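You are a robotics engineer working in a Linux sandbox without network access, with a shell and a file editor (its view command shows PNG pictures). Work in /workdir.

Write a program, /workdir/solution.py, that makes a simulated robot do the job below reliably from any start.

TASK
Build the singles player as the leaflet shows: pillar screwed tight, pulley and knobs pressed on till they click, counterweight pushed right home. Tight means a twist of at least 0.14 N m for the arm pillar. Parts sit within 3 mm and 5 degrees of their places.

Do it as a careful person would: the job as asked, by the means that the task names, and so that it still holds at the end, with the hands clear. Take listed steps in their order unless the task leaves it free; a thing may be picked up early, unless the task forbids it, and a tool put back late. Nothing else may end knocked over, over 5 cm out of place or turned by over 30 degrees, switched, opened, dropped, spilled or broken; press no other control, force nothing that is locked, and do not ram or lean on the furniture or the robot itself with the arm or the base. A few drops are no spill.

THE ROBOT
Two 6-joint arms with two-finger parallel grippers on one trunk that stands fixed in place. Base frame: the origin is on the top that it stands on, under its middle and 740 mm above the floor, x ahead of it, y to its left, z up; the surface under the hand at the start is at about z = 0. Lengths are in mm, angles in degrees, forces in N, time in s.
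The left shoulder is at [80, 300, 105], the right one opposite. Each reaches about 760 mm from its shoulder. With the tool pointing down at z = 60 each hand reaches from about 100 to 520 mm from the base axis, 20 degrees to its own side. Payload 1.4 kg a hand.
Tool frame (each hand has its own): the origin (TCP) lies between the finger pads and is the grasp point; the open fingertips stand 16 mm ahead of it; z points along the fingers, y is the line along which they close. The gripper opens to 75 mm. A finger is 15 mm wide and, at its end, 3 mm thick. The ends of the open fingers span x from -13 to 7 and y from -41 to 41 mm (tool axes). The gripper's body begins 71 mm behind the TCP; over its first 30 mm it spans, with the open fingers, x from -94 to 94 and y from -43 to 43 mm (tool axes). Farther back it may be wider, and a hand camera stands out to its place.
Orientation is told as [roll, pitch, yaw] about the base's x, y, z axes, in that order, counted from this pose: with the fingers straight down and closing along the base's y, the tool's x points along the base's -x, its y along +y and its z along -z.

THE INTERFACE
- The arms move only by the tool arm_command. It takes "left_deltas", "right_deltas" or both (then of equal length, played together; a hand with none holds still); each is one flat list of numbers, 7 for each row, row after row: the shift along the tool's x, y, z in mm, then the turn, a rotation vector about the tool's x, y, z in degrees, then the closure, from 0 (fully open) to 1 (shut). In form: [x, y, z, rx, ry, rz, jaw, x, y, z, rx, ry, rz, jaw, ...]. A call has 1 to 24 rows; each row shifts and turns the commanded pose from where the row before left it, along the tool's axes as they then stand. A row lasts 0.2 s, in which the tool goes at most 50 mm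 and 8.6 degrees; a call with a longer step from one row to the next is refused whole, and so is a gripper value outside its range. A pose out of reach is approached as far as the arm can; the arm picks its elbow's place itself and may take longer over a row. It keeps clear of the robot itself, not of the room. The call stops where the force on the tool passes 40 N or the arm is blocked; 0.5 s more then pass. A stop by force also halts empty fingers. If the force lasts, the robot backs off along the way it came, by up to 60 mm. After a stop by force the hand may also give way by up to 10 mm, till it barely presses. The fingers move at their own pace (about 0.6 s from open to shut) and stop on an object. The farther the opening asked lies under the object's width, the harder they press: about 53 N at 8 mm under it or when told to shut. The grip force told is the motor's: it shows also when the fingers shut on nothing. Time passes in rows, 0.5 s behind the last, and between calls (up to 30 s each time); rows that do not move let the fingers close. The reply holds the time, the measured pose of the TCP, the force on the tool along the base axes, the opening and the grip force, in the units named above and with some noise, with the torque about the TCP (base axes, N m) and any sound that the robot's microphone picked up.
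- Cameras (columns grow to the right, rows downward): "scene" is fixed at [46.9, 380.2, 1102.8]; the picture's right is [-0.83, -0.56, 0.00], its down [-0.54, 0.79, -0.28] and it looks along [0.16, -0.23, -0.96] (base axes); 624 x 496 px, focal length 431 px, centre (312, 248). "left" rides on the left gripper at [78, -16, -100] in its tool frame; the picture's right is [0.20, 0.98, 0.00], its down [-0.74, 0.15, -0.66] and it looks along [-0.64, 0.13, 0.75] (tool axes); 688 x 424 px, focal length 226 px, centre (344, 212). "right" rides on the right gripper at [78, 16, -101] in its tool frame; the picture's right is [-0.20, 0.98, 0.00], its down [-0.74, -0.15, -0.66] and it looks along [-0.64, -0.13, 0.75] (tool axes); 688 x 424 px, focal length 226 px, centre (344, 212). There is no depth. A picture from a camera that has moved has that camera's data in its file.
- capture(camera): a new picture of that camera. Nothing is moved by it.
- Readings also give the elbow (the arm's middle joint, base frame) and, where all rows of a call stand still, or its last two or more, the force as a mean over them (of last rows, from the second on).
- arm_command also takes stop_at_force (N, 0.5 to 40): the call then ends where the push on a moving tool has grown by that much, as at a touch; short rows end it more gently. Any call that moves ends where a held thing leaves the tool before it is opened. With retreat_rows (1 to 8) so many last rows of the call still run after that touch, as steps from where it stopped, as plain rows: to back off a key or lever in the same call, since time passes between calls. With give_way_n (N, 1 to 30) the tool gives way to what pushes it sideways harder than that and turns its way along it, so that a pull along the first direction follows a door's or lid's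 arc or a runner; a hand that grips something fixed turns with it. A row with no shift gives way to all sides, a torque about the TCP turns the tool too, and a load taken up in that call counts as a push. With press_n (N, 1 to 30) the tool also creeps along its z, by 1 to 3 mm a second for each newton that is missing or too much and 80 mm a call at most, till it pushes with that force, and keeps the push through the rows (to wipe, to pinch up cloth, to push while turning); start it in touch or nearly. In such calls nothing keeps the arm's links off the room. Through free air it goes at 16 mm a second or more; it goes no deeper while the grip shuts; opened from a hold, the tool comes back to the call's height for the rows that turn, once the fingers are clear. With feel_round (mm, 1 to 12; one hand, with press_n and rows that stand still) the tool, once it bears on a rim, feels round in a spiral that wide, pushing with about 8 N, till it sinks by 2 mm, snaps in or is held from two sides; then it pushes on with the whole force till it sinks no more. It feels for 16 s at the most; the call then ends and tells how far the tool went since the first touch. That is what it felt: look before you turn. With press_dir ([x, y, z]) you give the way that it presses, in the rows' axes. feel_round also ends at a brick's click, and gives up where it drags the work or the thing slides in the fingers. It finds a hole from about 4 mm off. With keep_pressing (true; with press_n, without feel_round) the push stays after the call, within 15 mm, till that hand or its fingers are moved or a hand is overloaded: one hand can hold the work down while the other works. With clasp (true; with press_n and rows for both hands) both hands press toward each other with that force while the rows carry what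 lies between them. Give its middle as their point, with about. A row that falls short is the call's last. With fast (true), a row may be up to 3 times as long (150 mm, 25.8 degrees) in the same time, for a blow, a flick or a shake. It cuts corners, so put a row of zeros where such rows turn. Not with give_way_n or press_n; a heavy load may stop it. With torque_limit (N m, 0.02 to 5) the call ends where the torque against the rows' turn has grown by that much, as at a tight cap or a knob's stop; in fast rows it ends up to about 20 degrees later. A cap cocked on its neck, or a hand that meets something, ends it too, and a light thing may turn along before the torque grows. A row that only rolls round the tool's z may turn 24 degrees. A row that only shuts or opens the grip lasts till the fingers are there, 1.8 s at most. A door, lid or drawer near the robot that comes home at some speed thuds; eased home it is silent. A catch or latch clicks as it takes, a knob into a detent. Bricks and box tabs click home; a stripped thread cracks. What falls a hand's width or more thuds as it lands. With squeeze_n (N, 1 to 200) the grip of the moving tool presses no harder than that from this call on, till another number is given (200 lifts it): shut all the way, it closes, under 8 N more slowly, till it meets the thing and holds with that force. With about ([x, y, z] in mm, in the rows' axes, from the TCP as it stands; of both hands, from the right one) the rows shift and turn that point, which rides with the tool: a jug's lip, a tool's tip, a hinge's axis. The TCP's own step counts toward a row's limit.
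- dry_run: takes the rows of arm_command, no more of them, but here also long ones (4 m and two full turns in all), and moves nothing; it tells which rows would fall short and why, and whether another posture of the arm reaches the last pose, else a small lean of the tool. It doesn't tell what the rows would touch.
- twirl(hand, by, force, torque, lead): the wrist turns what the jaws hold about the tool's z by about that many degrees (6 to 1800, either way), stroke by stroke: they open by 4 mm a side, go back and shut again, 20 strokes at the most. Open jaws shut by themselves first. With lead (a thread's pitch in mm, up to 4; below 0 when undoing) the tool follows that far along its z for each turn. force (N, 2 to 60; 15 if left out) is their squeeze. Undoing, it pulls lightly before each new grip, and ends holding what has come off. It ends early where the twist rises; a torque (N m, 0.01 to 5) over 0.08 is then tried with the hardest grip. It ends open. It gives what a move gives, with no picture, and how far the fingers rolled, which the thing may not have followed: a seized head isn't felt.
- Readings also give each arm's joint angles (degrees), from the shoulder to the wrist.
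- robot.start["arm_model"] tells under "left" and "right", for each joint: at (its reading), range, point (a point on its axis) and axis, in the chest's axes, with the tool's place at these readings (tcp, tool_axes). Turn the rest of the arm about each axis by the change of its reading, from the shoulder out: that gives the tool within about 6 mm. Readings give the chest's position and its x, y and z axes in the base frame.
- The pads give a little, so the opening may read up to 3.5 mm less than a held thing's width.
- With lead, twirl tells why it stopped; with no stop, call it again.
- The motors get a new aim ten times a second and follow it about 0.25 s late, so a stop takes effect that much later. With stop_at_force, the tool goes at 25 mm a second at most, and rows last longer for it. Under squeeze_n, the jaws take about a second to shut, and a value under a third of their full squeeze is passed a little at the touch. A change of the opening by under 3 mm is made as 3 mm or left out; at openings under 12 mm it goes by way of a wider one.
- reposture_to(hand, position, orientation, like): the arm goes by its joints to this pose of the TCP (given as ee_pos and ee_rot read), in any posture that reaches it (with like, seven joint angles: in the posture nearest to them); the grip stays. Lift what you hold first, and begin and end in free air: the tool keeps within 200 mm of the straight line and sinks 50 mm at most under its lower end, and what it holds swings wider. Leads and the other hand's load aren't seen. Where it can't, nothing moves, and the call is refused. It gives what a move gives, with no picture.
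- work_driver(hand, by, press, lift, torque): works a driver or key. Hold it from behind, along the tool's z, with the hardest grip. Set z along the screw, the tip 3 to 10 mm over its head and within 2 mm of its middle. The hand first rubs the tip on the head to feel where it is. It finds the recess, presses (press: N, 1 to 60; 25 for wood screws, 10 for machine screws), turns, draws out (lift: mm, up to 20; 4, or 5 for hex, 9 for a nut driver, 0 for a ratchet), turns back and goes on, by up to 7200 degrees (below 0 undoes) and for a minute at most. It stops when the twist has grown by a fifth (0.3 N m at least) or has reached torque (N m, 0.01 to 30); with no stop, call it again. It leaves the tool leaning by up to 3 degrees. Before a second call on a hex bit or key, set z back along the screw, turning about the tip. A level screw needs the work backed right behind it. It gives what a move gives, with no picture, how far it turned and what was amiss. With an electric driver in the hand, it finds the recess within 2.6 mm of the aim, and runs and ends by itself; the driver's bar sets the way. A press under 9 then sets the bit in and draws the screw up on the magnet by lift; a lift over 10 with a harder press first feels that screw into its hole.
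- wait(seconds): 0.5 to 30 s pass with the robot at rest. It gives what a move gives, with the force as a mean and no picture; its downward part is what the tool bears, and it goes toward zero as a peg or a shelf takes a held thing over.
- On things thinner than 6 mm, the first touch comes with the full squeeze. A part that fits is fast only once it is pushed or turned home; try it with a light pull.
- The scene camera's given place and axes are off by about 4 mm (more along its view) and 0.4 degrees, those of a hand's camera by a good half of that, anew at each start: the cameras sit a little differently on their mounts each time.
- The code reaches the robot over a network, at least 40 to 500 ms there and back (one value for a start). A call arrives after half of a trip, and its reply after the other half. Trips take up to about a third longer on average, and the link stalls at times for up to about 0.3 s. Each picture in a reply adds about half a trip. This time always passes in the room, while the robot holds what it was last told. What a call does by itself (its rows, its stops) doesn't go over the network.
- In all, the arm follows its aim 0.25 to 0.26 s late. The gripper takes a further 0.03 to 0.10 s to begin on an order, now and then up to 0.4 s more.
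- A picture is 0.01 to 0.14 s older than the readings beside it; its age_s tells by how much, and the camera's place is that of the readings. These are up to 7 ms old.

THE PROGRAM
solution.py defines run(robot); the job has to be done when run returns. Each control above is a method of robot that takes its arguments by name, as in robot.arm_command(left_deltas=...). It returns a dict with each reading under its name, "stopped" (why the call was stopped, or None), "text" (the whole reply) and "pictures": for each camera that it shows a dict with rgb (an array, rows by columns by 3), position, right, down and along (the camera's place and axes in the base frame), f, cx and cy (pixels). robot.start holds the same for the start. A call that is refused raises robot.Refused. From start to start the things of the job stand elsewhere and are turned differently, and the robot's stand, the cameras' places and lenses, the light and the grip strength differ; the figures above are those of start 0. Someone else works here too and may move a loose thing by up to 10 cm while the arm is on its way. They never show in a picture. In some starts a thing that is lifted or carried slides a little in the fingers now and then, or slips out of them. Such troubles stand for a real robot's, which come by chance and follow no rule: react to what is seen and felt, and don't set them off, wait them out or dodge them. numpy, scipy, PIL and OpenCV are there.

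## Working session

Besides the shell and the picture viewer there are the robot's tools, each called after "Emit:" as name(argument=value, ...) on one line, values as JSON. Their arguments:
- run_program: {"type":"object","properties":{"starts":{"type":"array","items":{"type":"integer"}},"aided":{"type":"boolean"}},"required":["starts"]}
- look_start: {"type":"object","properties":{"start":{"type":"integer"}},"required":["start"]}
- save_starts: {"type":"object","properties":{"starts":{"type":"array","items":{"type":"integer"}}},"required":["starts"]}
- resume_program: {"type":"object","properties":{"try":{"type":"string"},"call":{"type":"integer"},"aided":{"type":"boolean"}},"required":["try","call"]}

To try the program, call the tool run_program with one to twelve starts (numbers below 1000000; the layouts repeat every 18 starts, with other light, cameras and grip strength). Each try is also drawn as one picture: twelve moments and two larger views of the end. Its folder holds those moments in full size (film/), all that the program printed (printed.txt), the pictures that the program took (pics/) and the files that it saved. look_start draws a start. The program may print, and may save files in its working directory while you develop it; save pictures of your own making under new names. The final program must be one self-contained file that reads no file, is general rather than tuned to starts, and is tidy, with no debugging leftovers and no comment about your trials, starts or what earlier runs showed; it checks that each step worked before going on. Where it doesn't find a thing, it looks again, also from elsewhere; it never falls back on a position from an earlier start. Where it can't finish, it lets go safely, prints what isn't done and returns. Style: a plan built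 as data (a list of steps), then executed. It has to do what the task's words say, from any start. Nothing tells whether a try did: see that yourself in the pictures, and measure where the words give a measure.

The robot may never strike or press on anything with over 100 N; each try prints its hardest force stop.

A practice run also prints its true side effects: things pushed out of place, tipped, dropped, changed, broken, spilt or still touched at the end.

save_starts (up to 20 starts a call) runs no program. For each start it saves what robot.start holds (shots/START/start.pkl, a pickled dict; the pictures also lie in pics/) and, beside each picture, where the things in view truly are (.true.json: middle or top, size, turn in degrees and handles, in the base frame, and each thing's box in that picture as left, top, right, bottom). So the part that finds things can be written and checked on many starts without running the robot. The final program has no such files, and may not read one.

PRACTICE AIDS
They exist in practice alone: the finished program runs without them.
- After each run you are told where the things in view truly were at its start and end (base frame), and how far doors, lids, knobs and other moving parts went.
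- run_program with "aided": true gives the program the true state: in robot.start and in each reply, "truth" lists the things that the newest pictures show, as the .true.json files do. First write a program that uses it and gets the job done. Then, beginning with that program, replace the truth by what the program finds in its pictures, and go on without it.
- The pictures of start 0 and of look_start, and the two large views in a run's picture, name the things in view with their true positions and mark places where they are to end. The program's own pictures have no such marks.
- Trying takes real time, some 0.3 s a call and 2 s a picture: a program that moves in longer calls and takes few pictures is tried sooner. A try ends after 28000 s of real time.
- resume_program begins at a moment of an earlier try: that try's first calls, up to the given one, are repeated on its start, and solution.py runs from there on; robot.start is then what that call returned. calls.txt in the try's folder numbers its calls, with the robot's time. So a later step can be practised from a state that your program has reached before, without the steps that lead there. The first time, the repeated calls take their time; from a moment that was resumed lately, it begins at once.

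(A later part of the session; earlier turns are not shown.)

```bash
cd /workdir; cat src/d_arm.py
```

```text
# ---------------------------------------------------------------- the arms

LOW = np.array([-148., -88, 27, -88, 2, -118])
HIGH = np.array([173., 118, 175, 88, 178, 118])
STRETCHED = 38.     # with the elbow straighter than this, the hand is hard to place
PLAY = np.array([.28, .7, .52, .4, .39, .38])      # how far friction lets each joint trail its command
STIFFNESS = np.array([80., 80, 80, 10, 10, 10])    # of the joints, in N m a radian
# How an arm differs from its readings: joint offsets, the sag of three joints, the shift and tilt of its foot.
USUAL_ERRORS = np.array([0, 0, .2, 0, 0, 0, .43, .13, .45, 0, 0, 0, -.1, -.7])
ERROR_SPREAD = np.array([1, 1, 1, 4, 3, 3, .2, .25, .3, 15, 10, 5, .5, .6])
PARKED = np.array([-50., -25, 100, 75, 90, 0])
FLEX = .2           # mm a newton that the arm bends without its readings telling
OPEN = 75.
LEEWAY = 10.        # how much nearer than their rough shapes tell the robot may let a hand come to its own arm
GRIPPER = shift(-44, 0, -166.3) @ ry(180)

FINGER = np.array([(7.5, 0, 15.5), (-4, 0, 15.5), (-18, 0, 0), (-45, 0, -36), (-60, 0, -65), (8, 0, -65),
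                   (7.5, 3, 15.5), (-4, 3, 15.5), (7.5, 7.6, -10), (8, 25, -55), (8, 25, -70), (-60, 25, -65)])
FINGERS = [Solid(FINGER * (1, side, 1)) for side in (1, -1)]
HAND = [Box((-94, -50, -105), (10, 50, -68), step=50), Box((-82, -38, -205), (-6, 38, -105), step=50)]
CAMERA_BODY = np.array([(x, y, z) for x in (62, 94) for y in (-33, 1) for z in (-84, -120)]
                       + [(0, y, z) for y in (-10, 10) for z in (-118, -145)])
LINKS = [rod(50, -105, 45), Box((-36, -40, 30), (36, 40, 300), step=50),
         Solid([(x, y, z) for y in (-42, 42) for x, z in ((-38, -36), (-38, 96), (40, -36), (280, 25), (280, 96))]),
         Solid([(x, y, z) for y in (-42, 42)
                for x, z in ((-40, -105), (-40, 30), (40, 30), (90, -36), (90, -110))])]

# Edges of the left gripper's two fingers that its camera sees, as from the finger's inner face.
FINGER_EDGES = {-1: [((6.8, -2.1, 14.7), (6, -7.1, -11.2)), ((6, -7.1, -11.2), (7.2, -24.5, -55.5)),
                     ((7.8, -24.7, -62.3), (8, -4.8, -62.3)), ((-3.1, .9, 13.6), (-21.1, .7, -10.3)),
                     ((-21.1, .7, -10.3), (-40.3, .7, -52.6))],
                1: [((6.7, 2.5, 14.7), (5.9, 7.7, -10)), ((5.9, 7.7, -10), (7.3, 23.4, -53.3)),
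                    ((6.6, -.7, 14.1), (7.4, 2.6, -54.2)), ((-18.7, .5, .6), (-43.1, .5, -33.8)),
                    ((7.8, -29.9, -64.2), (7.8, 22.1, -64.1))]}


class Wires(Solid):
    """Lines that show in a picture but screen nothing."""

    def hides(self, eye, points, grow=0.):
        return np.zeros(len(points), bool)


def fingers(width):
    return [finger.moved(shift(y=side * width / 2)) for finger, side in zip(FINGERS, (1, -1))]


def read_pose(position, orientation):
    return shift(*position) @ rz(orientation[2]) @ ry(orientation[1]) @ rx(orientation[0]) @ ry(180)


class Arm:
    """One arm: its kinematics as read and as calibrated, and moves that allow for its soft joints."""

    def __init__(self, robot, name, sounds):
        self.robot, self.name, self.side = robot, name, 1 if name == 'left' else -1
        self.camera, self.camera_body = Camera(robot, name), Solid(CAMERA_BODY * (1, self.side, 1))
        self.foot, self.errors = np.array([60., 300 * self.side]), USUAL_ERRORS
        self.droop = np.zeros(6)        # the middle of each joint's play
        self.strain = np.zeros(6)       # how far the command leads each joint for the sake of a push
        self.jaw, self.sounds = OPEN, sounds
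        self.take(robot.start)
        self.aim, self.home = self.frames(self.q)[-1], self.q
        self.rated_mount = self.mount = inv(self.aim) @ camera_pose(robot.start['pictures'][name])

    # Kinematics

    def frames(self, q):
        """The links' poses and the tool's, going by the readings alone."""
        foot = shift(*self.foot, 105) @ rz(-self.side * q[0])
        upper = foot @ shift(20) @ ry(q[1])
        fore = upper @ shift(z=264) @ ry(q[2] - 90)
        wrist = fore @ shift(245, 0, 60) @ ry(q[3] - 90)
        tool = wrist @ shift(z=-74) @ rx(self.side * (q[4] - 90)) @ rz(self.side * q[5]) @ GRIPPER
        return foot, upper, fore, wrist, tool

    def joints(self, T):
        """The inverse of frames; beyond the arm's length the elbow is straight."""
        T = T @ inv(GRIPPER)
        wrist = T[:3, 3] - (*self.foot, 105)
        azimuth = heading(wrist)
        M = rz(-azimuth) @ T
        pitch = np.arctan2(M[0, 2], M[2, 2])
        angles = self.elbow(norm(wrist[:2]) - 20 + 74 * np.sin(pitch), wrist[2] + 74 * np.cos(pitch))
        return np.array([-self.side * azimuth, *angles, np.degrees(pitch) - sum(angles) + 180,
                         90 - self.side * np.degrees(np.arcsin(M[1, 2])), self.side * heading(M[1, 1::-1])])

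    @staticmethod
    def elbow(out, up):
        """The shoulder's and the elbow's angle that put the forearm's end there."""
        fore = np.hypot(245, 60)
        cosine = np.clip((out ** 2 + up ** 2 - 264 ** 2 - fore ** 2) / (2 * 264 * fore), -1, 1)
        bend = np.arccos(cosine)
        return np.degrees([np.arctan2(out, up) - np.arctan2(fore * np.sin(bend), 264 + fore * cosine),
                           bend + np.arctan2(60, 245)])

    def offsets(self, q, errors):
        """How far the joints truly stand from their readings."""
        upper, fore, hand = np.radians(np.cumsum(q[1:4]) - (0, 90, 180))
        wrist = -1.04 * np.sin(hand)
        elbow = .1 * wrist + .44 * np.cos(fore) + .11 * np.sin(fore)
        return errors[:6] + np.r_[0, errors[6:9] * (elbow + .8 * np.sin(upper), elbow, wrist), 0, 0]

    def footing(self, errors):
        return shift(*self.foot) @ twist(np.r_[errors[9:], 0]) @ shift(*-self.foot)

    def tool(self, q=None, errors=None):
        """Where the tool truly is."""
        q, errors = self.q if q is None else q, self.errors if errors is None else errors
        return self.footing(errors) @ self.frames(q + self.offsets(q, errors))[-1]

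    def solve(self, T, spare=1.5):
        """The readings at which the tool truly is at T, or None if that is too near a joint's limit."""
        true = self.joints(inv(self.footing(self.errors)) @ T)
        q = true - self.offsets(true - self.errors[:6], self.errors)
        return q if (q > LOW + spare).all() and (q < HIGH - spare).all() else None

    def body(self, q=None, width=None):
        """The solids of the hand, and those of the links."""
        q = self.q if q is None else q
        *links, tool = self.footing(self.errors) @ self.frames(q + self.offsets(q, self.errors))
        hand = placed([*fingers(self.width if width is None else width), *HAND, self.camera_body], tool)
        return hand, [link.moved(T) for link, T in zip(LINKS, links)]

    # Commands

    def take(self, reply):
        self.q = self.joints(read_pose(reply[self.name + '_ee_pos'], reply[self.name + '_ee_rot']))
        self.width, self.stopped, self.text = reply[self.name + '_width'], reply['stopped'], reply['text']
        self.sounds += re.findall('snap|click|pop', ''.join(re.findall('heard:.*', self.text)))

    def resign(self):
        """Gives up the commanded pose for the one that was reached, as the robot does after a stop."""
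        self.aim, self.strain = self.frames(self.q)[-1], np.zeros(6)

    def send(self, aims, **options):
        """Commands these poses of the tool, in the readings' terms, one a row."""
        rows = []
        for aim in aims:
            step = untwist(inv(self.aim) @ aim)
            for left in range(int(max(norm(step[:3]) / 49, norm(step[3:]) / 8.4)) + 1, 0, -1):
                step = untwist(inv(self.aim) @ aim) / left
                rows.append([*step, 1 - self.jaw / OPEN])
                self.aim = self.aim @ twist(step)
        for i in range(0, len(rows), 24):
            self.take(self.robot.arm_command(**{self.name + '_deltas': np.ravel(rows[i:i + 24]).tolist()}, **options))
            if self.stopped or 'out of reach' in self.text:
                self.resign() if self.stopped else self.recentre()
                return False
        return True

    def allows(self, path, last):
        """Whether the robot, which keeps well clear of itself, would go through the path's last postures."""
        picks = np.unique(np.linspace(0, len(path) - 1, 20).round().astype(int))
        aims = [self.aim, *(self.frames(path[i])[-1] for i in picks)]
        rows = [[*untwist(inv(a) @ b), 1 - self.jaw / OPEN] for a, b in zip(aims, aims[1:])]
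        try:
            text = self.robot.dry_run(**{self.name + '_deltas': np.ravel(rows).tolist()})['text']
        except self.robot.Refused:
            return True
        short = re.search(r'short: row ([\d, ]+)', text)
        return not short or picks[int(re.findall(r'\d+', short[1])[-1]) - 1] < len(path) - last

    def cramped(self, q):
        """Whether the hand comes near the arm's own foot or the mast."""
        hand, links = self.body(q, OPEN)
        return Obstacles(links[:2] + MAST).room(hand, 36, 36) < 36

    def drive(self, path, strain=None, **options):
        """Takes the joints along a path, leading each by its play and, in touch, by the strain that it is to bear."""
        lead, at = np.clip(self.joints(self.aim) - self.q + self.droop - self.strain, -PLAY, PLAY) - self.droop, self.q
        self.strain = np.zeros(6) if strain is None else strain
        way, run, aims = np.zeros(6), np.zeros(6), []
        for q in path:
            moving = abs(q - at) > .04
            now = np.where(moving, np.sign(q - at), way)
            run = np.where(now == way, run, 0) + moving * abs(q - at)
            lead = np.where(moving, now * PLAY - self.droop, lead)
            way, at = now, np.where(moving, q, at)
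            aims.append(self.frames(np.clip(at + lead + self.strain, LOW + .2, HIGH - .2))[-1])
        done = self.send(aims, **options)
        if done and strain is None:
            self.droop += .4 * (run > .8) * (self.q - self.joints(self.aim) + way * PLAY - self.droop)
        return done

    def nudge(self, goal):
        """A small correction, made with the joints that can make it most exactly."""
        now = self.tool()
        lead = self.joints(self.aim) - self.q + self.droop
        J = np.array([untwist(inv(now) @ self.tool(self.q + row)) for row in np.eye(6)]).T
        scale = np.array([1, 1, 1, .6, .6, .8])
        J, miss = J * scale[:, None], untwist(inv(now) @ goal) * scale
        best = None
        for used in itertools.product((0, 1), repeat=6):
            A = J * used
            change = np.linalg.solve(A.T @ A + .3 * np.eye(6), A.T @ miss)
            doubt = np.where(lead * np.sign(change) > .3 * PLAY, .1, .2)
            cost = np.square(miss - A @ change).sum() + np.square(A * doubt).sum()
            if best is None or cost < best[0]:
                best = cost, change
        way = np.sign(best[1])
        lead = np.where(way == 0, np.clip(lead, -.5 * PLAY, .5 * PLAY), way * np.maximum(lead * way, .65 * PLAY))
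        if not self.send([self.frames(np.clip(self.q + best[1] + lead - self.droop, LOW + .2, HIGH - .2))[-1]]):
            raise Trouble(f'the {self.name} arm was stopped')

    def straight(self, goal, start=None, step=20.):
        """The joints' path for a straight move, or None if it leaves the arm's reach."""
        start = self.tool() if start is None else start
        v, swing = untwist(inv(start) @ goal), abs(self.joints(goal) - self.joints(start)).max()
        n = int(max(norm(v[:3]) / step, norm(v[3:]) / 5, swing / 3.5)) + 1
        path = [self.solve(start @ twist(v * t), .3) for t in np.r_[np.arange(1, n) / n, 1 - .2 / n, 1]]
        return None if any(q is None for q in path) else path

    def strain_for(self, force, q):
        """How far the command must lead each joint for the tool to push with that force."""
        levers = np.array([self.tool(q + row)[:3, 3] for row in np.eye(6)]) - self.tool(q)[:3, 3]
        return np.degrees(np.degrees(levers / 1000) @ force / STIFFNESS)

    def glide(self, goal, step=20., force=None):
        """Moves the tool straight to the goal, pushing there with the force if one is given."""
        path = self.straight(goal, step=step)
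        if path is None:
            raise Trouble(f'the {self.name} arm cannot reach there')
        if not self.drive(path, None if force is None else self.strain_for(force, self.q)) and force is None:
            raise Trouble(f'the {self.name} arm was stopped')

    def settle(self, goal, within):
        """Corrects the tool's pose in free air till it is within so many mm of the goal."""
        for _ in range(5):
            miss = untwist(inv(goal) @ self.tool())
            if norm(miss[:3]) < within and norm(miss[3:]) < 1.2:
                break
            self.nudge(goal)

    def off_line(self, goal, way):
        """How far the tool is beside the line that leads along `way` to the goal."""
        return norm(np.cross((self.tool() - goal)[:3, 3], way))

    def creep(self, goal, way, until):
        """Steps along `way`, closely on the line to the goal, till that is `until` mm off. Tells if it got there."""
        stalls, was = 0, np.inf
        for _ in range(18):
            miss = (goal - self.tool())[:3, 3]
            short = miss @ way
            if short < until + .6:
                return True
            stalls, was = stalls + 1 if was - short < .3 else 0, short
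            free = short > until + 4.5      # so far off, it is friction that holds the arm and not a touch
            if stalls > (4 if free else 2):
                break
            stride = (1.7 if norm(miss - short * way) < .8 else .7) + .8 * stalls * free
            self.nudge(shift(*way * (stride - short)) @ goal)
        return False

    def push(self, goal, way, most, beyond=1.5):
        """Goes on along `way` till it is past the goal, hears a snap or pushes with `most`.

        The tool keeps the goal's orientation but follows whatever guides it sideways. Gives how far it stays short.
        """
        force, was, heard = 0., None, len(self.sounds)
        for _ in range(25):
            at = self.tool()[:3, 3]
            short = (goal[:3, 3] - at) @ way + FLEX * force
            if was is not None:
                force = max(0., force + .7 * (stride - was + short))
                if short < -beyond or force > most or self.stopped or self.sounds[heard:]:
                    break
            stride, was = np.clip(short + 3, 5, 5 if was is None else 9), short
            self.glide(shift(*at + stride * way - goal[:3, 3]) @ goal, 4, force * way)
        return short

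    def ease(self):
        """Ends a push where the tool stands."""
        self.drive([self.q] * 2, np.zeros(6))

    def recentre(self):
        """Makes the present pose the commanded one, after a call that has moved the command by itself."""
        roll, pitch, yaw = Rotation.from_matrix((self.frames(self.q)[-1] @ ry(180))[:3, :3]).as_euler('xyz', degrees=True)
        self.resign()
        self.take(self.robot.reposture_to(hand=self.name, position=self.aim[:3, 3].tolist(), orientation=[roll, pitch, yaw]))

    def grip(self, width, **options):
        self.jaw = float(np.clip(width, 0, OPEN))
        self.send([self.aim], **options)

    # The hand's camera

    def look(self, beside):
        """Takes a picture; if the arm has stirred since it was last read, it waits and takes another."""
        for _ in range(4):
            view = self.camera.capture()
            if norm(view.eye - (self.frames(self.q)[-1] @ self.rated_mount)[:3, 3]) < 3:
                break
            self.take(self.robot.wait(seconds=.5))
        view.arm, view.q, view.width, view.beside = self, self.q, self.width, beside
        self.aim_view(view)
        return view

    def aim_view(self, view):
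        hand, links = self.body(view.q, view.width)
        view.T, view.screens = self.tool(view.q) @ self.mount, hand[:-1] + links[:2] + view.beside

    def find_mount(self, views):
        """Measures how the camera sits on the hand, from the open fingers in its pictures."""
        lines = [(np.array(line) + (0, side * OPEN / 2, 0)) * (1, self.side, 1)
                 for side, edges in FINGER_EDGES.items() for line in edges]
        views = [copy.copy(view) for view in views]
        for view in views:
            view.T, view.screens = self.rated_mount, []
        wires = [Wires(np.vstack(lines), lines=lines, step=2.5)]
        fits = [fit(views, wires, shift(x, y), (2.5, 2.5, 2.5, .2, .2, .2), self.rated_mount, FINE)
                for x in (-2.5, 2.5) for y in (-2, 2)]
        self.mount = inv(max(fits, key=SUPPORT).pose) @ self.rated_mount
```

```bash
cd /workdir; cat src/e_cell.py
```

```text
# ---------------------------------------------------------------- the work cell: what stands where, and ways through it

FLAT = (12, 12, .01, .01, .01, 3)       # the spread for a thing that lies level at a known height
GROUND = ('table', 'blue')
Sighting = namedtuple('Sighting', 'view name pose weight support')


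def joint_path(arm, stations, step, swing):
    """Joint angles from station to station, slowing down at each."""
    path = []
    for a, b in zip(stations, stations[1:]):
        points = np.array([arm.frames(a + (b - a) * t)[-1][:3, 3] for t in np.linspace(0, 1, 4)])
        n = int(max(norm(np.diff(points, axis=0)).sum() / step, norm(b - a) / swing)) + 2
        t = np.arange(1, n + 1) / n
        path += list(a + (b - a) * (t - .12 * np.sin(2 * np.pi * t))[:, None])
    return path


def raised(arm, q, lift):
    """A posture like q with the hand higher; it draws in and tips outward as the joints demand."""
    foot, _, _, wrist, _ = arm.frames(q)
    out, _, up = unmove(foot, wrist[:3, 3]) + (-20, 0, lift)
    angles = arm.elbow(min(out, np.sqrt(max(500 ** 2 - up ** 2, 0))), up)
    return np.clip(np.r_[q[0], angles, q[1:4].sum() - angles.sum(), q[4:]], LOW + 2, HIGH - 2)


class Cell:
    def __init__(self, robot):
        self.robot = robot
        self.sounds = []        # the snaps and pops of the present step
        self.arms = [Arm(robot, name, self.sounds) for name in ('left', 'right')]
        self.mat = self.plinth = self.leaflet = None
        self.loose = {}         # where the parts lie that are not built in
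        self.built = []         # the steps that are done
        self.views = []         # the pictures that serve the calibration
        self.random = np.random.default_rng(0)

    def other(self, arm):
        return self.arms[arm is self.arms[0]]

    def assembly(self):
        return [solid for step in self.built for solid in placed(step.part.solids, self.plinth @ step.seat)]

    def fixtures(self):
        return [*placed(PLINTH, self.plinth), *self.assembly(), *placed(CRADLE, self.mat),
                *placed(LEAFLET, self.leaflet), *MAST, *FOOT_PLATES]

    def things(self, but=None):
        """The solids of all that stands on the mat and the table."""
        return self.fixtures() + [solid for part, X in self.loose.items() if part is not but
                                  for solid in placed(part.solids, X)]

    def on_mat(self, points):
        """How far inside the mat's edge these points lie."""
        beyond = abs(unmove(self.mat, points)[..., :2]) - MAT[0].posts[0]
        return MAT[0].rounded - norm(np.maximum(beyond, 0)) - np.minimum(beyond.max(-1), 0)

    def ground(self, points):
        """The height of what a thing would rest on, at or under these points."""
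        spots = np.asarray(points) * (1, 1, 0)
        return np.select([PLINTH[0].moved(self.plinth).gap(spots + 30 * UP) < 0,
                          CRADLE[0].moved(self.mat).gap(spots + 10 * UP) < 0, self.on_mat(spots) > 0],
                         [PLINTH_TOP, CRADLE_BED, MAT_TOP])

    def laid(self, part, attitude, spot):
        """The part's pose if it rests in that attitude with its middle over the spot."""
        X = shift(*spot[:2] - part.middle(attitude)[:2]) @ attitude
        return shift(z=float(self.ground(part.middle(X))) - part.lowest(X)) @ X

    def propped(self, part, X):
        """The pose in which the part, tipping downhill from X, leans on whatever stands higher under it."""
        for _ in range(2):
            dots = dots_of(placed(part.solids, X))
            middle, floor = dots.mean(0), self.ground(dots)
            if np.ptp(floor) == 0:
                break
            plane = np.c_[np.ones(len(dots)), (dots - middle)[:, :2]]
            lift, *slope = linprog([1, *-5 * unit(floor @ plane[:, 1:])], -plane, dots[:, 2] - floor,
                                   bounds=[(None, None), (-.7, .7), (-.7, .7)]).x
            tip = twist([0, 0, lift, *np.degrees(np.arctan([slope[1], -slope[0], 0]))])
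            X = shift(*middle) @ tip @ shift(*-middle) @ X
        return X

    def lies_low(self, part, X):
        """Whether the part lies level on the table or the mat, not on the plinth or on other things."""
        return abs(X[2, :3]).max() > .999 and part.lowest(X) < CRADLE_BED + 2

    def off_edge(self, part, X, margin):
        """Whether the part keeps that far from the mat's edge."""
        inside = self.on_mat(dots_of(placed(part.solids, X)))
        return inside.min() > margin or inside.max() < -margin

    def obstacles(self, arm, but=None, parked=False):
        other = [solid.grown(15) for solid in sum(self.other(arm).body(PARKED if parked else None), [])]
        return Obstacles([TABLE, *placed(MAT, self.mat), *self.things(but), *other])

    def room(self, arm, q, obstacles, enough, load=(), width=None):
        """The least gap between the arm, with what it holds, and all else."""
        hand, links = arm.body(q, width)
        load, own = placed(load, arm.tool(q)), Obstacles(links[:2])
        least = obstacles.room(hand + load + links[1:], enough)
        return least if least < 0 else min(own.room(load, least), own.room(hand, least - LEEWAY, -LEEWAY) + LEEWAY)

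    def route(self, arm, goal, load=(), margin=14.):
        """Stations in joint space that lead to the goal clear of everything."""
        obstacles, ends = self.obstacles(arm), (arm.q, goal)
        spots = [arm.tool(q)[:3, 3] for q in ends]
        snug = [self.room(arm, q, obstacles, margin, load) - 1.5 for q in ends]

        def free(stations, margin):
            path = joint_path(arm, stations, 9, 2.5)
            for i in np.argsort(np.arange(len(path)) % 5, kind='stable'):
                at = arm.tool(path[i])[:3, 3]
                need = min(margin, *(gap + max(0, norm(at - spot) - 35) / 4 for gap, spot in zip(snug, spots)))
                if self.room(arm, path[i], obstacles, need, load) < need:
                    return False
            return arm.allows(path, len(path) - 2)

        def arches():
            for lift in (0, 20, 45, 80, 130, 190):
                top = max(spot[2] for spot in spots) + lift
                for lifts in ((lift, lift), [top - spot[2] for spot in spots]):
                    yield [arm.q, *(raised(arm, q, up) for q, up in zip(ends, lifts) if up > 1), goal]

        def detours():
            for _ in range(60):
                first, last = (raised(arm, q, self.random.uniform(20, 200)) for q in ends)
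                between = self.random.normal(np.r_[(first[0] + last[0]) / 2, PARKED[1:]], (15, 15, 20, 15, 20, 50))
                yield [arm.q, first, np.clip(between, LOW + 3, HIGH - 3), last, goal]

        for ways, share in ((arches, 1), (arches, .6), (detours, .6), (arches, .3), (detours, .3)):
            for stations in ways():
                if free(stations, margin * share):
                    return stations
        raise Trouble(f'the {arm.name} arm finds no free way')

    def travel(self, arm, goal, load=(), margin=14.):
        if not arm.drive(joint_path(arm, self.route(arm, goal, load, margin), 36, 7)):
            raise Trouble(f'the {arm.name} arm was stopped on its way')

    def park(self, arm):
        if abs(arm.q - PARKED).max() > 3:
            self.travel(arm, PARKED)

    def look(self, arm):
        return arm.look(sum(self.other(arm).body(), []))

    def overview(self):
        view = Camera(self.robot, 'scene').capture()
        view.screens = [solid for arm in self.arms for solid in sum(arm.body(), [])]
        return view

    # Finding the big things

    def find_flat(self, views, solids, against, z, spread, turns):
        """Where a big thing of one colour lies, from the patch of that colour."""
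        proofs = [(view.eye, *view.evidence(solids[0].colour, against, 7)) for view in views]
        spots = np.vstack([eye + (far - eye)[votes > 0] * ((z - eye[2]) / (far[votes > 0, 2:] - eye[2]))
                           for eye, far, votes in proofs])
        if len(spots) < 20:
            raise Trouble(f'nothing {solids[0].colour} is in sight')

        def score(v):
            solid = solids[0].moved(shift(v[0], v[1], z) @ rz(v[2]))
            return sum(votes[solid.hides(eye, far)].sum() for eye, far, votes in proofs)

        x, y, yaw = max((best_of(score, (*np.median(spots, axis=0)[:2], yaw), spread) for yaw in turns), key=score)
        return shift(x, y, z) @ rz(yaw)

    def find_leaflet(self, views):
        proofs = [(view.eye, *view.evidence('white', GROUND + ('black',), 9)) for view in views]

        def pose(v):
            return levelled(self.mat, 0) @ shift(183 + np.clip(v[0], -25, 25), v[1]) @ rz(np.clip(v[2], -5, 5))

        def score(v):
            solid = LEAFLET[0].moved(pose(v))
            return sum(votes[solid.hides(eye, far)].sum() for eye, far, votes in proofs)

        self.leaflet = pose(best_of(score, (0, 0, 0), (5, 70, 1))) @ shift(-6)     # rather too near than too far

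    def get_bearings(self):
        """Lifts the arms, looks about, and finds the mat, the plinth and the leaflet roughly."""
        for arm in self.arms:
            arm.drive(joint_path(arm, [arm.q, raised(arm, arm.q, 90), np.r_[arm.q[0], PARKED[1:]]], 36, 7))
        for azimuth in (35, -5, PARKED[0]):
            for arm in self.arms:
                arm.drive(joint_path(arm, [arm.q, np.r_[azimuth, PARKED[1:]]], 36, 7))
                self.views.append(self.look(arm))
        views = [*self.views, self.overview()]
        self.mat = self.find_flat(views, MAT, ['table'], MAT_TOP, (25, 70, 4), (0,))
        self.plinth = self.find_flat(views, PLINTH, GROUND, PLINTH_TOP, (30, 30, 20), (0, 60, 120))
        self.find_leaflet(views)

    # Calibration

    def lookouts(self, arm):
        """Many postures that keep the hand high, each with its camera's pose."""
        found = []
        for q in self.random.uniform((-110, -45, 50, 25, 50, -112), (110, 45, 130, 85, 130, 112), (9000, 6)):
            tool = arm.tool(q)
            camera = tool @ arm.mount
            if 140 < tool[2, 3] < 300 and tool[2, 2] < -.65 and camera[2, 2] < -.45 and camera[2, 3] > 200:
                found.append((q, camera))
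        return found

    @staticmethod
    def in_frame(camera, points):
        """Which points a hand's camera at that pose has in its picture, past the gripper."""
        p = unmove(camera, points)
        across, down = abs(p[..., 0]) / np.maximum(p[..., 2], 1), p[..., 1] / np.maximum(p[..., 2], 1)
        return (across < 1.4) & (abs(down) < .86) & ((down < -.15) | (across > .9))

    def calibration_postures(self, arm, count):
        """Postures as unlike as can be that all show the plinth from nearby."""
        corners = move(self.plinth, [(x, y, 0) for x in (-125, 0, 125) for y in (-100, 0, 100)])
        rated = sorted(self.lookouts(arm), key=lambda pair: norm(pair[1][:3, 3] - self.plinth[:3, 3])
                       - 45 * self.in_frame(pair[1], corners).sum())
        obstacles = self.obstacles(arm, parked=True)
        pool = np.array(list(itertools.islice(
            (q for q, _ in rated if self.room(arm, q, obstacles, 45) >= 45 and not arm.cramped(q)), 150)))
        chosen = [pool[0]]
        while len(chosen) < count:
            apart = [norm((pool - q) / (1.5, 1, 1, 1, 1, 3)) for q in chosen]
            chosen.append(pool[np.argmax(np.min(apart, axis=0))])
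        return sorted(chosen, key=lambda q: q[5])

    def sighting(self, view, name, rough):
        """The plinth's or the mat's pose in a picture's own frame, with the weight that it deserves."""
        solids, X = {'plinth': (PLINTH, self.plinth), 'mat': (MAT, self.mat)}[name]
        screens = placed(PLINTH[:1] * (name == 'mat'), self.plinth) + placed(LEAFLET, self.leaflet) + MAST
        if rough:
            far, votes = view.evidence('brown', GROUND, 9)

            def tried(v, X=X):
                return view.T @ twist(np.r_[0, 0, 0, v[:3]]) @ inv(view.T) @ shift(*v[3:5]) @ X @ rz(v[5])

            usual = np.array([3, 3, 3, 12, 12, 4])
            X = tried(best_of(lambda v: votes[solids[0].moved(tried(v)).hides(view.eye, far)].sum()
                              - np.square(v / usual).sum(), 0 * usual, usual))
        spread = (12, 12, 12, 2, 2, 2) if rough else (5, 5, 5, 1, 1, 1)
        seen = fit([view], solids, X, spread, view.T, screens=screens)
        scatter = np.linalg.inv(seen.info + 1e-5 * np.eye(6)) + np.diag(np.repeat((.5, .15), 3) ** 2)
        return Sighting(view, name, inv(view.T) @ seen.pose, np.linalg.cholesky(np.linalg.inv(scatter)).T,
                        seen.support * (seen.count > 60))

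    def adjust(self, sightings):
        """Finds the arms' errors and the plinth's and mat's places that explain the sightings best."""
        sightings = [seen for seen in sightings if seen.support > .45]
        if len({seen.view.arm for seen in sightings}) < 2:
            raise Trouble('the plinth was not seen well enough')

        def unpack(x):
            return ({arm: x[14 * i:14 * i + 14] for i, arm in enumerate(self.arms)},
                    {'plinth': shift(*x[28:30], PLINTH_TOP) @ rz(x[30]), 'mat': shift(*x[31:33], MAT_TOP) @ rz(x[33])})

        def misses(x):
            errors, marks = unpack(x)
            out = [weight @ untwist(inv(view.arm.tool(view.q, errors[view.arm]) @ view.arm.mount)
                                    @ marks[name] @ inv(pose)) for view, name, pose, weight, _ in sightings]
            out = [miss / np.sqrt(1 + norm(miss) / 6) for miss in out]
            for arm in self.arms:
                drift = arm.tool(arm.home, errors[arm]) - arm.frames(arm.home)[-1]
                out += [(errors[arm] - USUAL_ERRORS) / ERROR_SPREAD, drift[:3, 3] / 4]
            return np.concatenate(out)

        start = np.concatenate([*(arm.errors for arm in self.arms),
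                                *((X[0, 3], X[1, 3], heading(X[:, 0])) for X in (self.plinth, self.mat))])
        errors, marks = unpack(least_squares(misses, start, x_scale='jac', ftol=1e-4).x)
        self.plinth, self.mat = marks['plinth'], marks['mat']
        for arm in self.arms:
            arm.errors = errors[arm]
        for view in self.views:
            view.arm.aim_view(view)

    def calibrate(self):
        for arm in self.arms:
            for q in self.calibration_postures(arm, 6):
                self.travel(arm, q, margin=40)
                self.views.append(self.look(arm))
            self.travel(arm, PARKED, margin=40)
        self.work_out_errors()

    def work_out_errors(self):
        for arm in self.arms:
            arm.find_mount([view for view in self.views if view.arm is arm])
        for view in self.views:
            view.arm.aim_view(view)
        either_way = []
        for self.plinth in (self.plinth, self.plinth @ rz(180)):
            either_way.append((self.plinth, [self.sighting(view, 'plinth', True) for view in self.views]))
        self.plinth, sightings = max(either_way, key=lambda way: sum(seen.support for seen in way[1]))
        self.adjust(sightings)
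        self.mat = self.find_flat(self.views[::2], MAT, ['table'], MAT_TOP, (25, 70, 4), (0,))
        self.mat = fit(self.views[::2], MAT, self.mat, FLAT, screens=self.things()).pose
        self.find_leaflet(self.views)
        for _ in range(2):
            self.adjust([self.sighting(view, name, False) for view in self.views for name in ('plinth', 'mat')])
```

```bash
cd /workdir; cat src/f_find.py; cat src/b_kit.py
```

```text
# ---------------------------------------------------------------- finding the loose parts

SEARCH_ORDER = [PLATTER, TONE_ARM, HUB, ADAPTER, IDLER, BEARING, VOLUME_KNOB, SPEED_KNOB, PULLEY, REST, WEIGHT, PILLAR]
Pattern = namedtuple('Pattern', 'ways steps levels colours weights')
Find = namedtuple('Find', 'merit pose support')
MERIT = attrgetter('merit')
PLAUSIBLE, SURE = .56, .77      # merits of a find


def samples(solids, heights):
    """Points at these heights in the solids, which count for their colours, and round them, which count against."""
    dots = dots_of(solids)
    spans = (np.arange(low - 8, high + 8, 2.) for low, high in zip(dots.min(0)[:2], dots.max(0)))
    grid = np.array(list(itertools.product(*spans, heights)))
    gaps = np.array([solid.gap(grid) for solid in solids])
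    colours = np.array([NAMES.index(solid.colour) for solid in solids])[gaps.argmin(0)]
    zones, present, rows = ((gaps.min(0) < -1, 1), (abs(gaps.min(0) - 5.5) < 2, -.7)), np.unique(colours), []
    for colour, (where, weight) in itertools.product(present, zones):
        points = np.random.default_rng(0).permutation(grid[where & (colours == colour)])[:80]
        rows += [(*point, colour, weight / len(points) / len(present)) for point in points]
    rows = np.array(rows)
    return rows[:, :3], rows[:, 3].astype(int), rows[:, 4]


class Chart:
    """The colours that the pictures agree on, on a grid at two heights over the ground."""
    PITCH, LEVELS = 2.5, (4., 12.)

    def __init__(self, cell, views, spots):
        self.corner = spots.min(0)[:2] - 110
        counts = ((np.ptp(spots, axis=0)[:2] + 220) / self.PITCH).astype(int)
        flat = self.corner + self.PITCH * np.moveaxis(np.indices(counts), 0, -1)
        floor = np.dstack([flat, cell.ground(np.dstack([flat, 0 * flat[..., 0]]))])
        self.points = np.array([floor + level * UP for level in self.LEVELS])
        points, screens = self.points.reshape(-1, 3), cell.fixtures()
        votes = np.zeros((len(points), len(NAMES)), np.float32)
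        on_table = (abs(points[:, 1] - cell.mat[1, 3]) < TABLE_END) & (points[:, 0] > -55)
        for view in views:
            near = np.flatnonzero(on_table & (norm(points - view.eye) < 600))
            near = near[view.sees(points[near], screens)]
            u, v = view.pixels(points[near]).round().astype(int).T
            votes[near, view.names[v, u]] += np.square(300 / norm(points[near] - view.eye))
        self.shares = (votes @ LIKENESS / (votes.sum(1, keepdims=True) + .1)).reshape(*self.points.shape[:3], -1)

    def blank(self, solids):
        """Wipes out what these solids account for."""
        for solid in solids:
            near = norm(self.points - solid.centre) < solid.radius + 4
            near[near] = solid.gap(self.points[near]) < 4
            self.shares[near] = 0

    def pattern(self, part, attitude):
        """The part's samples as steps on the grid, for each of its turns."""
        X = shift(*-part.middle(attitude)[:2], -part.lowest(attitude)) @ attitude
        points, colours, weights = samples(placed(part.solids, X), self.LEVELS)
        turns = [rz(yaw) for yaw in part.yaws(attitude, 5 if part.folds else 15)]
        steps = np.array([np.round(move(T, points)[:, :2] / self.PITCH) for T in turns]).astype(int)
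        return Pattern([T @ attitude for T in turns], steps, np.searchsorted(self.LEVELS, points[:, 2]), colours, weights)

    def rough_match(self, pattern):
        """How well the pattern matches at each cell, on average over its turns."""
        reach, match = abs(pattern.steps).max(), 0
        for level, colour in set(zip(pattern.levels, pattern.colours)):
            own = (pattern.levels == level) & (pattern.colours == colour)
            kernel = np.zeros((2 * reach + 1,) * 2, np.float32)
            np.add.at(kernel, tuple(np.moveaxis(pattern.steps[:, own] + reach, -1, 0)), pattern.weights[own])
            match += cv2.filter2D(self.shares[level, ..., colour], -1, kernel, borderType=cv2.BORDER_CONSTANT)
        return match / len(pattern.ways)

    def best_turns(self, pattern, cells):
        """The turns of the pattern that match best at any of these cells, as (score, attitude, spot)."""
        at = np.clip(cells[:, None] + pattern.steps[:, None], 0, np.array(self.shares.shape[1:3]) - 1)
        scores = self.shares[pattern.levels, at[..., 0], at[..., 1], pattern.colours] @ pattern.weights
        best = scores.max(1)
        tops = [k for k in np.argsort(-best) if best[k] >= max(best[k - 1], best[(k + 1) % len(best)])][:3]
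        return [(best[k], pattern.ways[k], self.corner + self.PITCH * cells[scores[k].argmax()]) for k in tops]

    def guesses(self, part):
        """The likeliest places of the part, each as a list of the attitudes and spots to try there."""
        patterns = [self.pattern(part, attitude) for attitude in part.attitudes()]
        match = np.max([self.rough_match(pattern) for pattern in patterns], axis=0)
        peaks = np.argwhere((match == cv2.dilate(match, np.ones((11, 11)))) & (match > max(.02, .3 * match.max())))
        around, places = np.array(list(itertools.product(range(-3, 4), repeat=2))), []
        for peak in sorted(peaks, key=lambda peak: -match[tuple(peak)])[:30]:
            options = [option for pattern in patterns for option in self.best_turns(pattern, peak + around)]
            top = max(score for score, _, _ in options)
            places.append((top, [(way, spot) for score, way, spot in options if score > .7 * top]))
        return [options for top, options in sorted(places, key=lambda place: -place[0]) if top > .1]


class Finder(Cell):
    def open_spots(self):
        """A grid over the table, where a part might lie."""
        spots = np.array(list(itertools.product(range(-50, 560, 30), range(-570, 571, 30), [0.])))
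        spots += np.c_[0 * spots[:, 0], self.mat[1, 3] + 0 * spots[:, 0], 0 * spots[:, 0]]
        spots[:, 2] = self.ground(spots) + 10
        return spots[np.min([solid.gap(spots) for solid in self.fixtures()], axis=0) > 6]

    def clearness(self, arm, q, spots):
        """How well the arm's camera shows each spot from that posture, from 0 to 1."""
        camera = arm.tool(q) @ arm.mount
        rays = unmove(camera, spots)
        steep = (camera[2, 3] - spots[:, 2]) / norm(rays)
        worth = self.in_frame(camera, spots) * np.minimum(330 / norm(rays) * np.minimum(steep + .3, 1), 1) ** 3
        seen = np.flatnonzero(worth > .1)
        for solid in [*placed(PLINTH[:1], self.plinth), *MAST, *arm.body(q)[1][:2], self.other(arm).body(PARKED)[1][0]]:
            worth[seen] *= ~solid.hides(camera[:3, 3], spots[seen], 8)
        return worth

    def survey(self, spots, known=()):
        """Takes pictures till each spot has been seen well from two places, counting the known ones."""
        lack = 1.3 - sum(self.clearness(view.arm, view.q, spots) for view in known) * np.ones(len(spots))
        offers = [(arm, q, self.clearness(arm, q, spots)) for arm in self.arms for q, _ in self.lookouts(arm)]
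        obstacles, chosen = {arm: self.obstacles(arm, parked=True) for arm in self.arms}, []
        while len(chosen) < 14:
            gains = [np.minimum(worth, np.maximum(lack, 0)) @ np.maximum(lack, 0) for _, _, worth in offers]
            if max(gains) < min(1.5, len(spots) / 20):
                break
            arm, q, worth = offers.pop(np.argmax(gains))
            if self.room(arm, q, obstacles[arm], 45) >= 45 and not arm.cramped(q):
                chosen.append((arm, q))
                lack -= worth
        views = []
        for arm in self.arms:
            for q in sorted((q for own, q in chosen if own is arm), key=lambda q: q[0]):
                self.park(self.other(arm))
                self.travel(arm, q, margin=40)
                views.append(self.look(arm))
        return views

    def refind_plinth(self):
        """Finds the plinth after it has been moved."""
        was = self.plinth
        views = self.survey(move(was, [(x, y, 12) for x in range(-210, 211, 60) for y in range(-180, 181, 60)]))
        rough = self.find_flat(views, PLINTH, GROUND, PLINTH_TOP, (30, 30, 20), heading(was[:, 0]) + np.r_[-60, 0, 60])
        model = PLINTH + placed(self.assembly(), inv(was))
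        self.plinth = max((fit(views, model, rough @ rz(yaw), FLAT) for yaw in (0, 180)), key=SUPPORT).pose

    def rated(self, views, part, seen, screens):
        """A fit's merit, by the part's edges and by its colours."""
        contrasts = [view.contrast(placed(part.solids, seen.pose), screens) for view in views]
        contrasts = [value for value in contrasts if value is not None]
        return .65 * seen.support + .35 * np.mean(contrasts) if contrasts and seen.count >= 40 else 0.

    def unlikeliness(self, part, X):
        """What speaks against a pose: that the part is in something, reaches into the mat or overhangs it too far."""
        dots, middle = dots_of(placed(part.solids, X)), part.middle(X)
        if min(solid.gap(middle) for solid in self.things(part)) < -3:
            return 1.
        low = dots[dots[:, 2] < MAT_TOP - 2]
        amiss = self.on_mat(low).max() if len(low) else -self.on_mat(middle)
        plainer = X[2, 2] < -.5 and part is ADAPTER     # upside down it has fewer edges to show, so it fits too easily
        return .04 * np.clip(amiss - 1, 0, 5) + .03 * (X[2, 2] < .5) + .1 * plainer

    def settled(self, views, part, attitude, spot, rounds):
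        """The part's best fit near the spot: lying flat, on either side of an edge, or leaning off it."""
        X, screens = self.laid(part, attitude, spot), self.things(part)

        def tried(start, spread, handicap=0.):
            seen = fit(views, part.solids, start, spread, None, rounds, screens, .02)
            Y = shift(z=part.lowest(start) - part.lowest(seen.pose)) @ seen.pose
            return Find(self.rated(views, part, seen, screens) - self.unlikeliness(part, Y) - handicap, Y, seen.support)

        floors = np.unique(self.ground(circle(7, 0, 6) + part.middle(X)))
        flat = max((tried(shift(z=floor - part.lowest(X)) @ X, (6, 6, .5, .05, .05, 10)) for floor in floors), key=MERIT)
        leaning = [self.propped(part, Y) for Y in (X, flat.pose)]
        return max([flat, *(tried(Y, (6, 6, 2.5, 6, 6, 10), .03) for Y in leaning if norm(Y[2, :3] - X[2, :3]) > .02)],
                   key=MERIT)

    def perched(self, views, part, X, spread):
        """The part's best fit near X if it rests on other things, at whatever height and slant."""
        things = self.things(part)
        seen = fit(views, part.solids, X, spread, screens=things, swell=.005)
        gap = Obstacles([TABLE, *placed(MAT, self.mat), *things]).room(placed(part.solids, seen.pose), 9, -9)
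        return Find((self.rated(views, part, seen, things) - .04) * (abs(gap) < 7), seen.pose, seen.support)

    @staticmethod
    def by_colour(views, part, X):
        """The pose near X, free in all directions, that matches the part's colours best."""
        solids, middle = placed(part.solids, X), part.middle(X)
        points, colours, weights = samples(solids, np.arange(part.lowest(X) + 2, dots_of(solids)[:, 2].max(), 3))

        def pose(v):
            return shift(*middle) @ twist(v) @ shift(*-middle)

        def score(v):
            pixels = [np.clip(view.pixels(move(pose(v), points)), 0, view.size - 1).round().astype(int) for view in views]
            return sum(LIKENESS[view.names[at[:, 1], at[:, 0]], colours] @ weights for view, at in zip(views, pixels))

        return pose(best_of(score, (0, 0, 15, 0, 0, 0), (25, 25, 15, 12, 12, 30), 14, 300)) @ X

    def nearest_views(self, views, point):
        showing = [view for view in views if view.sees(point[None], self.things())[0]]
        return sorted(showing, key=lambda view: norm(view.eye - point))[:4]

    def find(self, part, views, chart, hint=None):
        """The best of the fits at the places that the chart suggests; the weight is first looked for in its cradle."""
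        best, places = Find(0., None, 0.), chart.guesses(part)
        cradle = [(levelled(self.mat, 0) @ ry(90), move(self.mat, CRADLE[0].centre))]
        for place in [cradle] * (part is WEIGHT) + places:
            nearest = self.nearest_views(views, part.middle(self.laid(part, *place[0])))
            found = max((self.settled(nearest, part, *guess, COARSE[2:6]) for guess in place), key=MERIT)
            best = max(best, found._replace(merit=found.merit - .12 * (len(nearest) < 2)), key=MERIT)
            if best.merit > (PLAUSIBLE if place is cradle else SURE):
                return best
        starts = [place[0] for place in places[:4]] + [(way, hint) for way in part.attitudes()[:2] if hint is not None]
        for X in (self.laid(part, *start) for start in starts if best.merit < PLAUSIBLE + .1):
            nearest = self.nearest_views(views, part.middle(X) + 40 * UP)
            best = max(best, self.perched(nearest, part, self.by_colour(nearest, part, X), (6, 6, 6, 6, 6, 8)), key=MERIT)
        return best

    def seek(self, parts, around=None, known=(), mirages=()):
        """Looks for these parts, the large ones first: round the given point, and then all over the table.

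        Mirages are places that are known to deceive.
        """
        for reach in [160] * (around is not None) + [None]:
            spots = self.open_spots()
            spots = spots[norm(spots - around * (1, 1, 0)) < reach] if reach else spots
            views, known = [*known, *self.survey(spots, known)], ()
            chart = Chart(self, views, spots)
            chart.blank([solid for part, X in self.loose.items() for solid in placed(part.solids, X)])
            chart.blank([rod(40, 0, 80, at=shift(*spot[:2])) for spot in mirages])
            for part in sorted(parts, key=SEARCH_ORDER.index):
                merit, X, _ = self.find(part, views, chart, around)
                if merit > PLAUSIBLE:
                    self.loose[part] = X
                    chart.blank(placed(part.solids, X))
            parts = [part for part in parts if part not in self.loose]
            if not parts:
                break

    def right_way_round(self, view, part, X):
        """X, or X turned end for end if the picture plainly shows on which end the part's blind bore opens."""
        for pose, other in itertools.permutations((X, X @ part.flip)):
            darkness = view.darkness(pose, self.things(part))
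            if darkness is not None and abs(darkness - .15) > .08:
                return pose if darkness > .15 else other
        return X

    def study(self, views, part):
        """Corrects a loose part's pose by close pictures; the worse it fits, the more widely it is tried."""
        X = self.loose[part]
        attitude, spot = untilted(X), part.middle(X)
        best = self.settled(views, part, attitude, spot, COARSE)
        if not self.lies_low(part, X):
            best = max(best, self.perched(views, part, X, (5, 5, 2.5, 3, 3, 5)), key=MERIT)
        if best.merit < SURE:
            best = max(best, *(self.settled(views, part, attitude, spot + way, FINE[1:]) for way in circle(3.5, 0, 6)),
                       key=MERIT)
        for ways, wanted in (([attitude], 1 if part is REST else SURE - .04), (part.attitudes(), SURE - .08)):
            if best.merit < wanted:
                rival = max((self.settled(views, part, rz(yaw) @ way, spot, COARSE)
                             for way in ways for yaw in part.yaws(way, 30)), key=MERIT)
                best = rival if rival.merit > best.merit + .02 else best
        screens = self.things(part)
        seen = fit(views[-1:], part.solids, best.pose, (2, 2, .2, .1, .1, 2), None, FINE[1:], screens, .02)
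        merit = self.rated(views[-1:], part, seen, screens) - .02
        if merit < PLAUSIBLE and (seen.support < .6 or merit < .4):        # shiny metal shows little colour
            raise Astray(f'the {part.name} is not where it was')
        self.loose[part] = self.right_way_round(views[-1], part, seen.pose) if part.blind else seen.pose


# ---------------------------------------------------------------- the kit and the leaflet's steps

MAT_TOP, CRADLE_BED, PLINTH_TOP = 8., 11., 46.
TABLE_END = 600.    # how far the table reaches to either side of the mat's middle
SPINDLE, IDLER_POST, MOTOR = shift(-38.1, 5.1), shift(-68.8, 36), shift(-87.2, 54.4)
STUD, SOCKET = shift(100.3, 58.3), shift(100.4, -32)
VOLUME_SHAFT, SPEED_SHAFT = shift(45, -84.1), shift(-112.2, -86.3)


def rod(radius, z0, z1, **more):
    return Lathe([(radius, z0), (radius, z1)], **more)


def ring(radius, bore, height, **more):
    return rod(radius, 0, height, bore=bore, marks=[(bore, 0), (bore, height)], **more)


def frame(x, y, z):
    return loop([(x, y, z), (-x, y, z), (-x, -y, z), (x, -y, z)])


def fork(x, y, top, gap, floor):
    """A black bar with a slot across its top."""
    outline = [(x, 0), (x, top), (gap, top), (gap, floor), (-gap, floor), (-gap, top), (-x, top), (-x, 0)]
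    front, back = ([(a, side, z) for a, z in outline] for side in (y, -y))
    blocks = ((-x, x), (0, floor), [*loop(front), *loop(back), *zip(front, back)]), *(
        ((side * gap, side * x), (floor, top), []) for side in (1, -1))
    return [Solid(list(itertools.product(xs, (-y, y), zs)), lines=lines, colour='black') for xs, zs, lines in blocks]


PLINTH = [Box((-135, -107.9, -30.4), (135, 107.9, 0), 7.5, step=3, colour='brown'),
          rod(3.5, 0, 46.5, at=SPINDLE), rod(3, 0, 18.3, at=IDLER_POST),
          rod(2.5, 0, 12.5, at=MOTOR), rod(7.6, 0, 1, at=MOTOR),
          rod(4.1, 0, 12.8, at=STUD), rod(16, 0, 1.1, at=STUD),
          rod(3, 0, 9.9, at=VOLUME_SHAFT), rod(3, 0, 10, at=SPEED_SHAFT),
          Box((-12.2, -10.25, 0), (12.2, 10.25, 11.7), 2, frame(8.4, 6.3, 11.7), at=SOCKET)]
MAT = [Box((-155, -410, -8), (155, 410, 0), 20, step=6, colour='blue')]
CRADLE = [Box((-14, -15, 0), (14, 15, 6), at=shift(y=-275))]
LEAFLET = [Solid([(x, y, z) for x, z in ((0, 0), (135, 265), (193, 0)) for y in (-210, 210)], colour='white')]
TABLE = Box((-70, -900, -40), (900, 900, 0), step=100)
MAST = [rod(49, 0, 45), rod(38, 45, 115), Solid(np.vstack([circle(24, 100, 8), circle(30, 650, 8) - (190, 0, 0)]))]
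FOOT_PLATES = [Box((6, y - 114, 0), (103, y + 114, 12), step=100) for y in (300, -300)]


@dataclass(eq=False)
class Part:
    """A loose part. Its own frame has z along its bore or post, and its foot at z = 0."""
    name: str
    solids: list            # the fingers take the first of them
    band: tuple             # the stretch of z where they may take it
    folds: int = 0          # how many ways round it fits; 0 for any
    sides: tuple = ()       # if it is not round: the turns about z from which it can be taken
    two_faced: bool = False  # the same either way up
    blind: bool = False     # little but the mouth of its bore tells its foot from its top
    spare: float = 1.7      # how far the fingertips stay above its underside
    swinging: int = 0       # how many of its last solids shift with the play that it has when it is built in

    @property
    def flip(self):
        """Turns it end for end."""
        return shift(z=2 * self.solids[0].middle[2]) @ rx(180)

    def width(self, side):
        return np.ptp(move(rz(-side), self.solids[0].corners)[:, 1])

    def lowest(self, X):
        return min(move(X @ solid.at, solid.corners)[:, 2].min() for solid in self.solids)

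    def middle(self, X):
        return move(X, self.solids[0].middle)

    def yaws(self, attitude, step):
        """The turns about the upright, so far apart, that make a difference to the part in that attitude."""
        if abs(attitude[2, 2]) < .5:
            return range(0, 180 if self.two_faced else 360, step)
        return range(0, 360 // self.folds if self.folds else 1, step)

    def attitudes(self):
        """The ways in which it may come to rest, upright first."""
        ways = [EYE, ry(90)] + [ry(180)] * (not self.two_faced) + [ry(-90), rx(90)] * bool(self.folds)
        extents = [np.ptp(dots_of(placed(self.solids, way)), axis=0) for way in ways]
        return [way for way, size in zip(ways, extents) if way is EYE or size[2] < 2 * size.min()]


ALONG_TUBE = shift(0, 0, 12) @ rx(-90)
PIVOT_TO_WEIGHT, WEIGHT_LENGTH = 27., 18.3      # the first from the pivot's front to the seated weight's
BEARING = Part('brass bearing', [Lathe([(13.45, 0), (13.9, .45), (13.9, 9.55), (13.45, 10)], [(3.9, 0), (3.9, 10)],
                                       colour='yellow')], (0, 10), two_faced=True)
HUB = Part('platter hub', [rod(26, 0, 10, marks=[(4, 0)], colour='black'),
                           Lathe([(15.1, 10), (15.1, 18.5), (13.6, 20)], [(3.7, 20)], colour='black')], (0, 10))
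PULLEY = Part('motor pulley', [Lathe([(8, 0), (8, 14.85), (7.25, 16)], [(3.3, 0)], colour='yellow')], (0, 16),
              blind=True)
IDLER = Part('idler wheel', [rod(17, 0, 17.2, marks=[(3.8, 0), (3.8, 17.2)], colour='orange')], (0, 17),
             two_faced=True)
PLATTER = Part('spoked platter', [ring(24.9, 15.7, 10, colour='grey'), ring(86, 64.6, 10, colour='grey'),
                                  *(Box((24, -7.5, 1), (64.6, 7.5, 9), step=2.5, at=rz(a), colour='grey')
                                    for a in (45, 135, 225, 315))],
               (0, 10), folds=4, sides=(0, 90, 180, 270), two_faced=True, swinging=4)
ADAPTER = Part('singles adapter', [Lathe([(18.5, 0), (18.5, 9.9), (15.1, 14.4)], [(3.7, 14.4), (3.7, 0)],
                                         colour='yellow')], (0, 10))
PILLAR = Part('arm pillar', [Lathe([(13.2, 0), (13.2, 29), (12.2, 30)], [(4.5, 0)], colour='grey'),
                             Lathe([(3, 30), (3, 52.7), (1.8, 54)], colour='grey')], (6, 30))
REST = Part('arm rest', fork(7.8, 5.7, 48, 5.6, 39.2), (18, 39), folds=2, sides=(0, 90, 180, 270))
TONE_ARM = Part('tone arm', [rod(11.9, 0, 22, marks=[(4, 22)], colour='black'),
                             rod(4.55, -124.8, -8, at=ALONG_TUBE, colour='grey'),
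                             rod(7, 10, 15.6, at=ALONG_TUBE, colour='black'),
                             rod(4.3, 15.6, 41.1, at=ALONG_TUBE, colour='grey'),
                             Box((-8.9, -156.3, 13), (8.9, -124.8, 16.6), colour='black'),
                             Box((-6.4, -154.2, 0), (6.4, -133.5, 13), colour='red'),
                             Box((8.9, -146.4, 14.6), (21.1, -141.7, 15.8), colour='black')],
                (0, 22), folds=1, sides=(90, 270, 65, 115, 245, 295), swinging=6)
WEIGHT = Part('counterweight', [rod(11.6, 0, WEIGHT_LENGTH, marks=[(5.3, 0), (5.3, WEIGHT_LENGTH)], colour='black')],
              (0, 18), two_faced=True, spare=6.7, swinging=1)
VOLUME_KNOB = Part('volume knob', [Lathe([(14.25, 0), (14.25, 16.8), (13.05, 18)], [(4, 0)], colour='cream')],
                   (2.5, 18), blind=True)
SPEED_KNOB = Part('speed knob', [Lathe([(10.25, 0), (10.25, 16.8), (9, 18)], [(4, 0)], colour='red')],
                  (2.5, 18), blind=True)


@dataclass(eq=False)
class Step:
    part: Part
    how: str            # 'slip' on, 'press' on, 'click' on, 'screw' on, or 'squeeze' on from behind
    seat: np.ndarray    # where it ends, in the plinth's frame
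    travel: float       # how far it slides along its own z from the first touch to its seat
    stiff: float = 0.   # the last stretch of that way, which takes more than a light push

    @property
    def force(self):
        """The most that it may take to push the part to its seat."""
        return 30 if self.how in ('press', 'click') else 12


PLAN = [
    Step(BEARING, 'press', SPINDLE, 46.5, 39),
    Step(HUB, 'slip', SPINDLE @ shift(z=10), 36.5),
    Step(PULLEY, 'click', MOTOR @ shift(z=2), 10.5, 3.5),
    Step(IDLER, 'slip', IDLER_POST, 18.3),
    Step(PLATTER, 'slip', SPINDLE @ shift(z=20), 10),
    Step(ADAPTER, 'slip', SPINDLE @ shift(z=30), 16.5),
    Step(PILLAR, 'screw', STUD @ shift(z=2), 10.8, 4.2),
    Step(REST, 'slip', SOCKET, 11.7),
    Step(TONE_ARM, 'slip', STUD @ shift(z=32), 24),
    Step(WEIGHT, 'squeeze', STUD @ shift(z=32) @ ALONG_TUBE @ shift(z=15.6), 25.7, 19),
    Step(VOLUME_KNOB, 'click', VOLUME_SHAFT @ shift(z=1), 9, 2.5),
    Step(SPEED_KNOB, 'click', SPEED_SHAFT @ shift(z=1), 9, 2.5),
]
PARTS = [step.part for step in PLAN]
```

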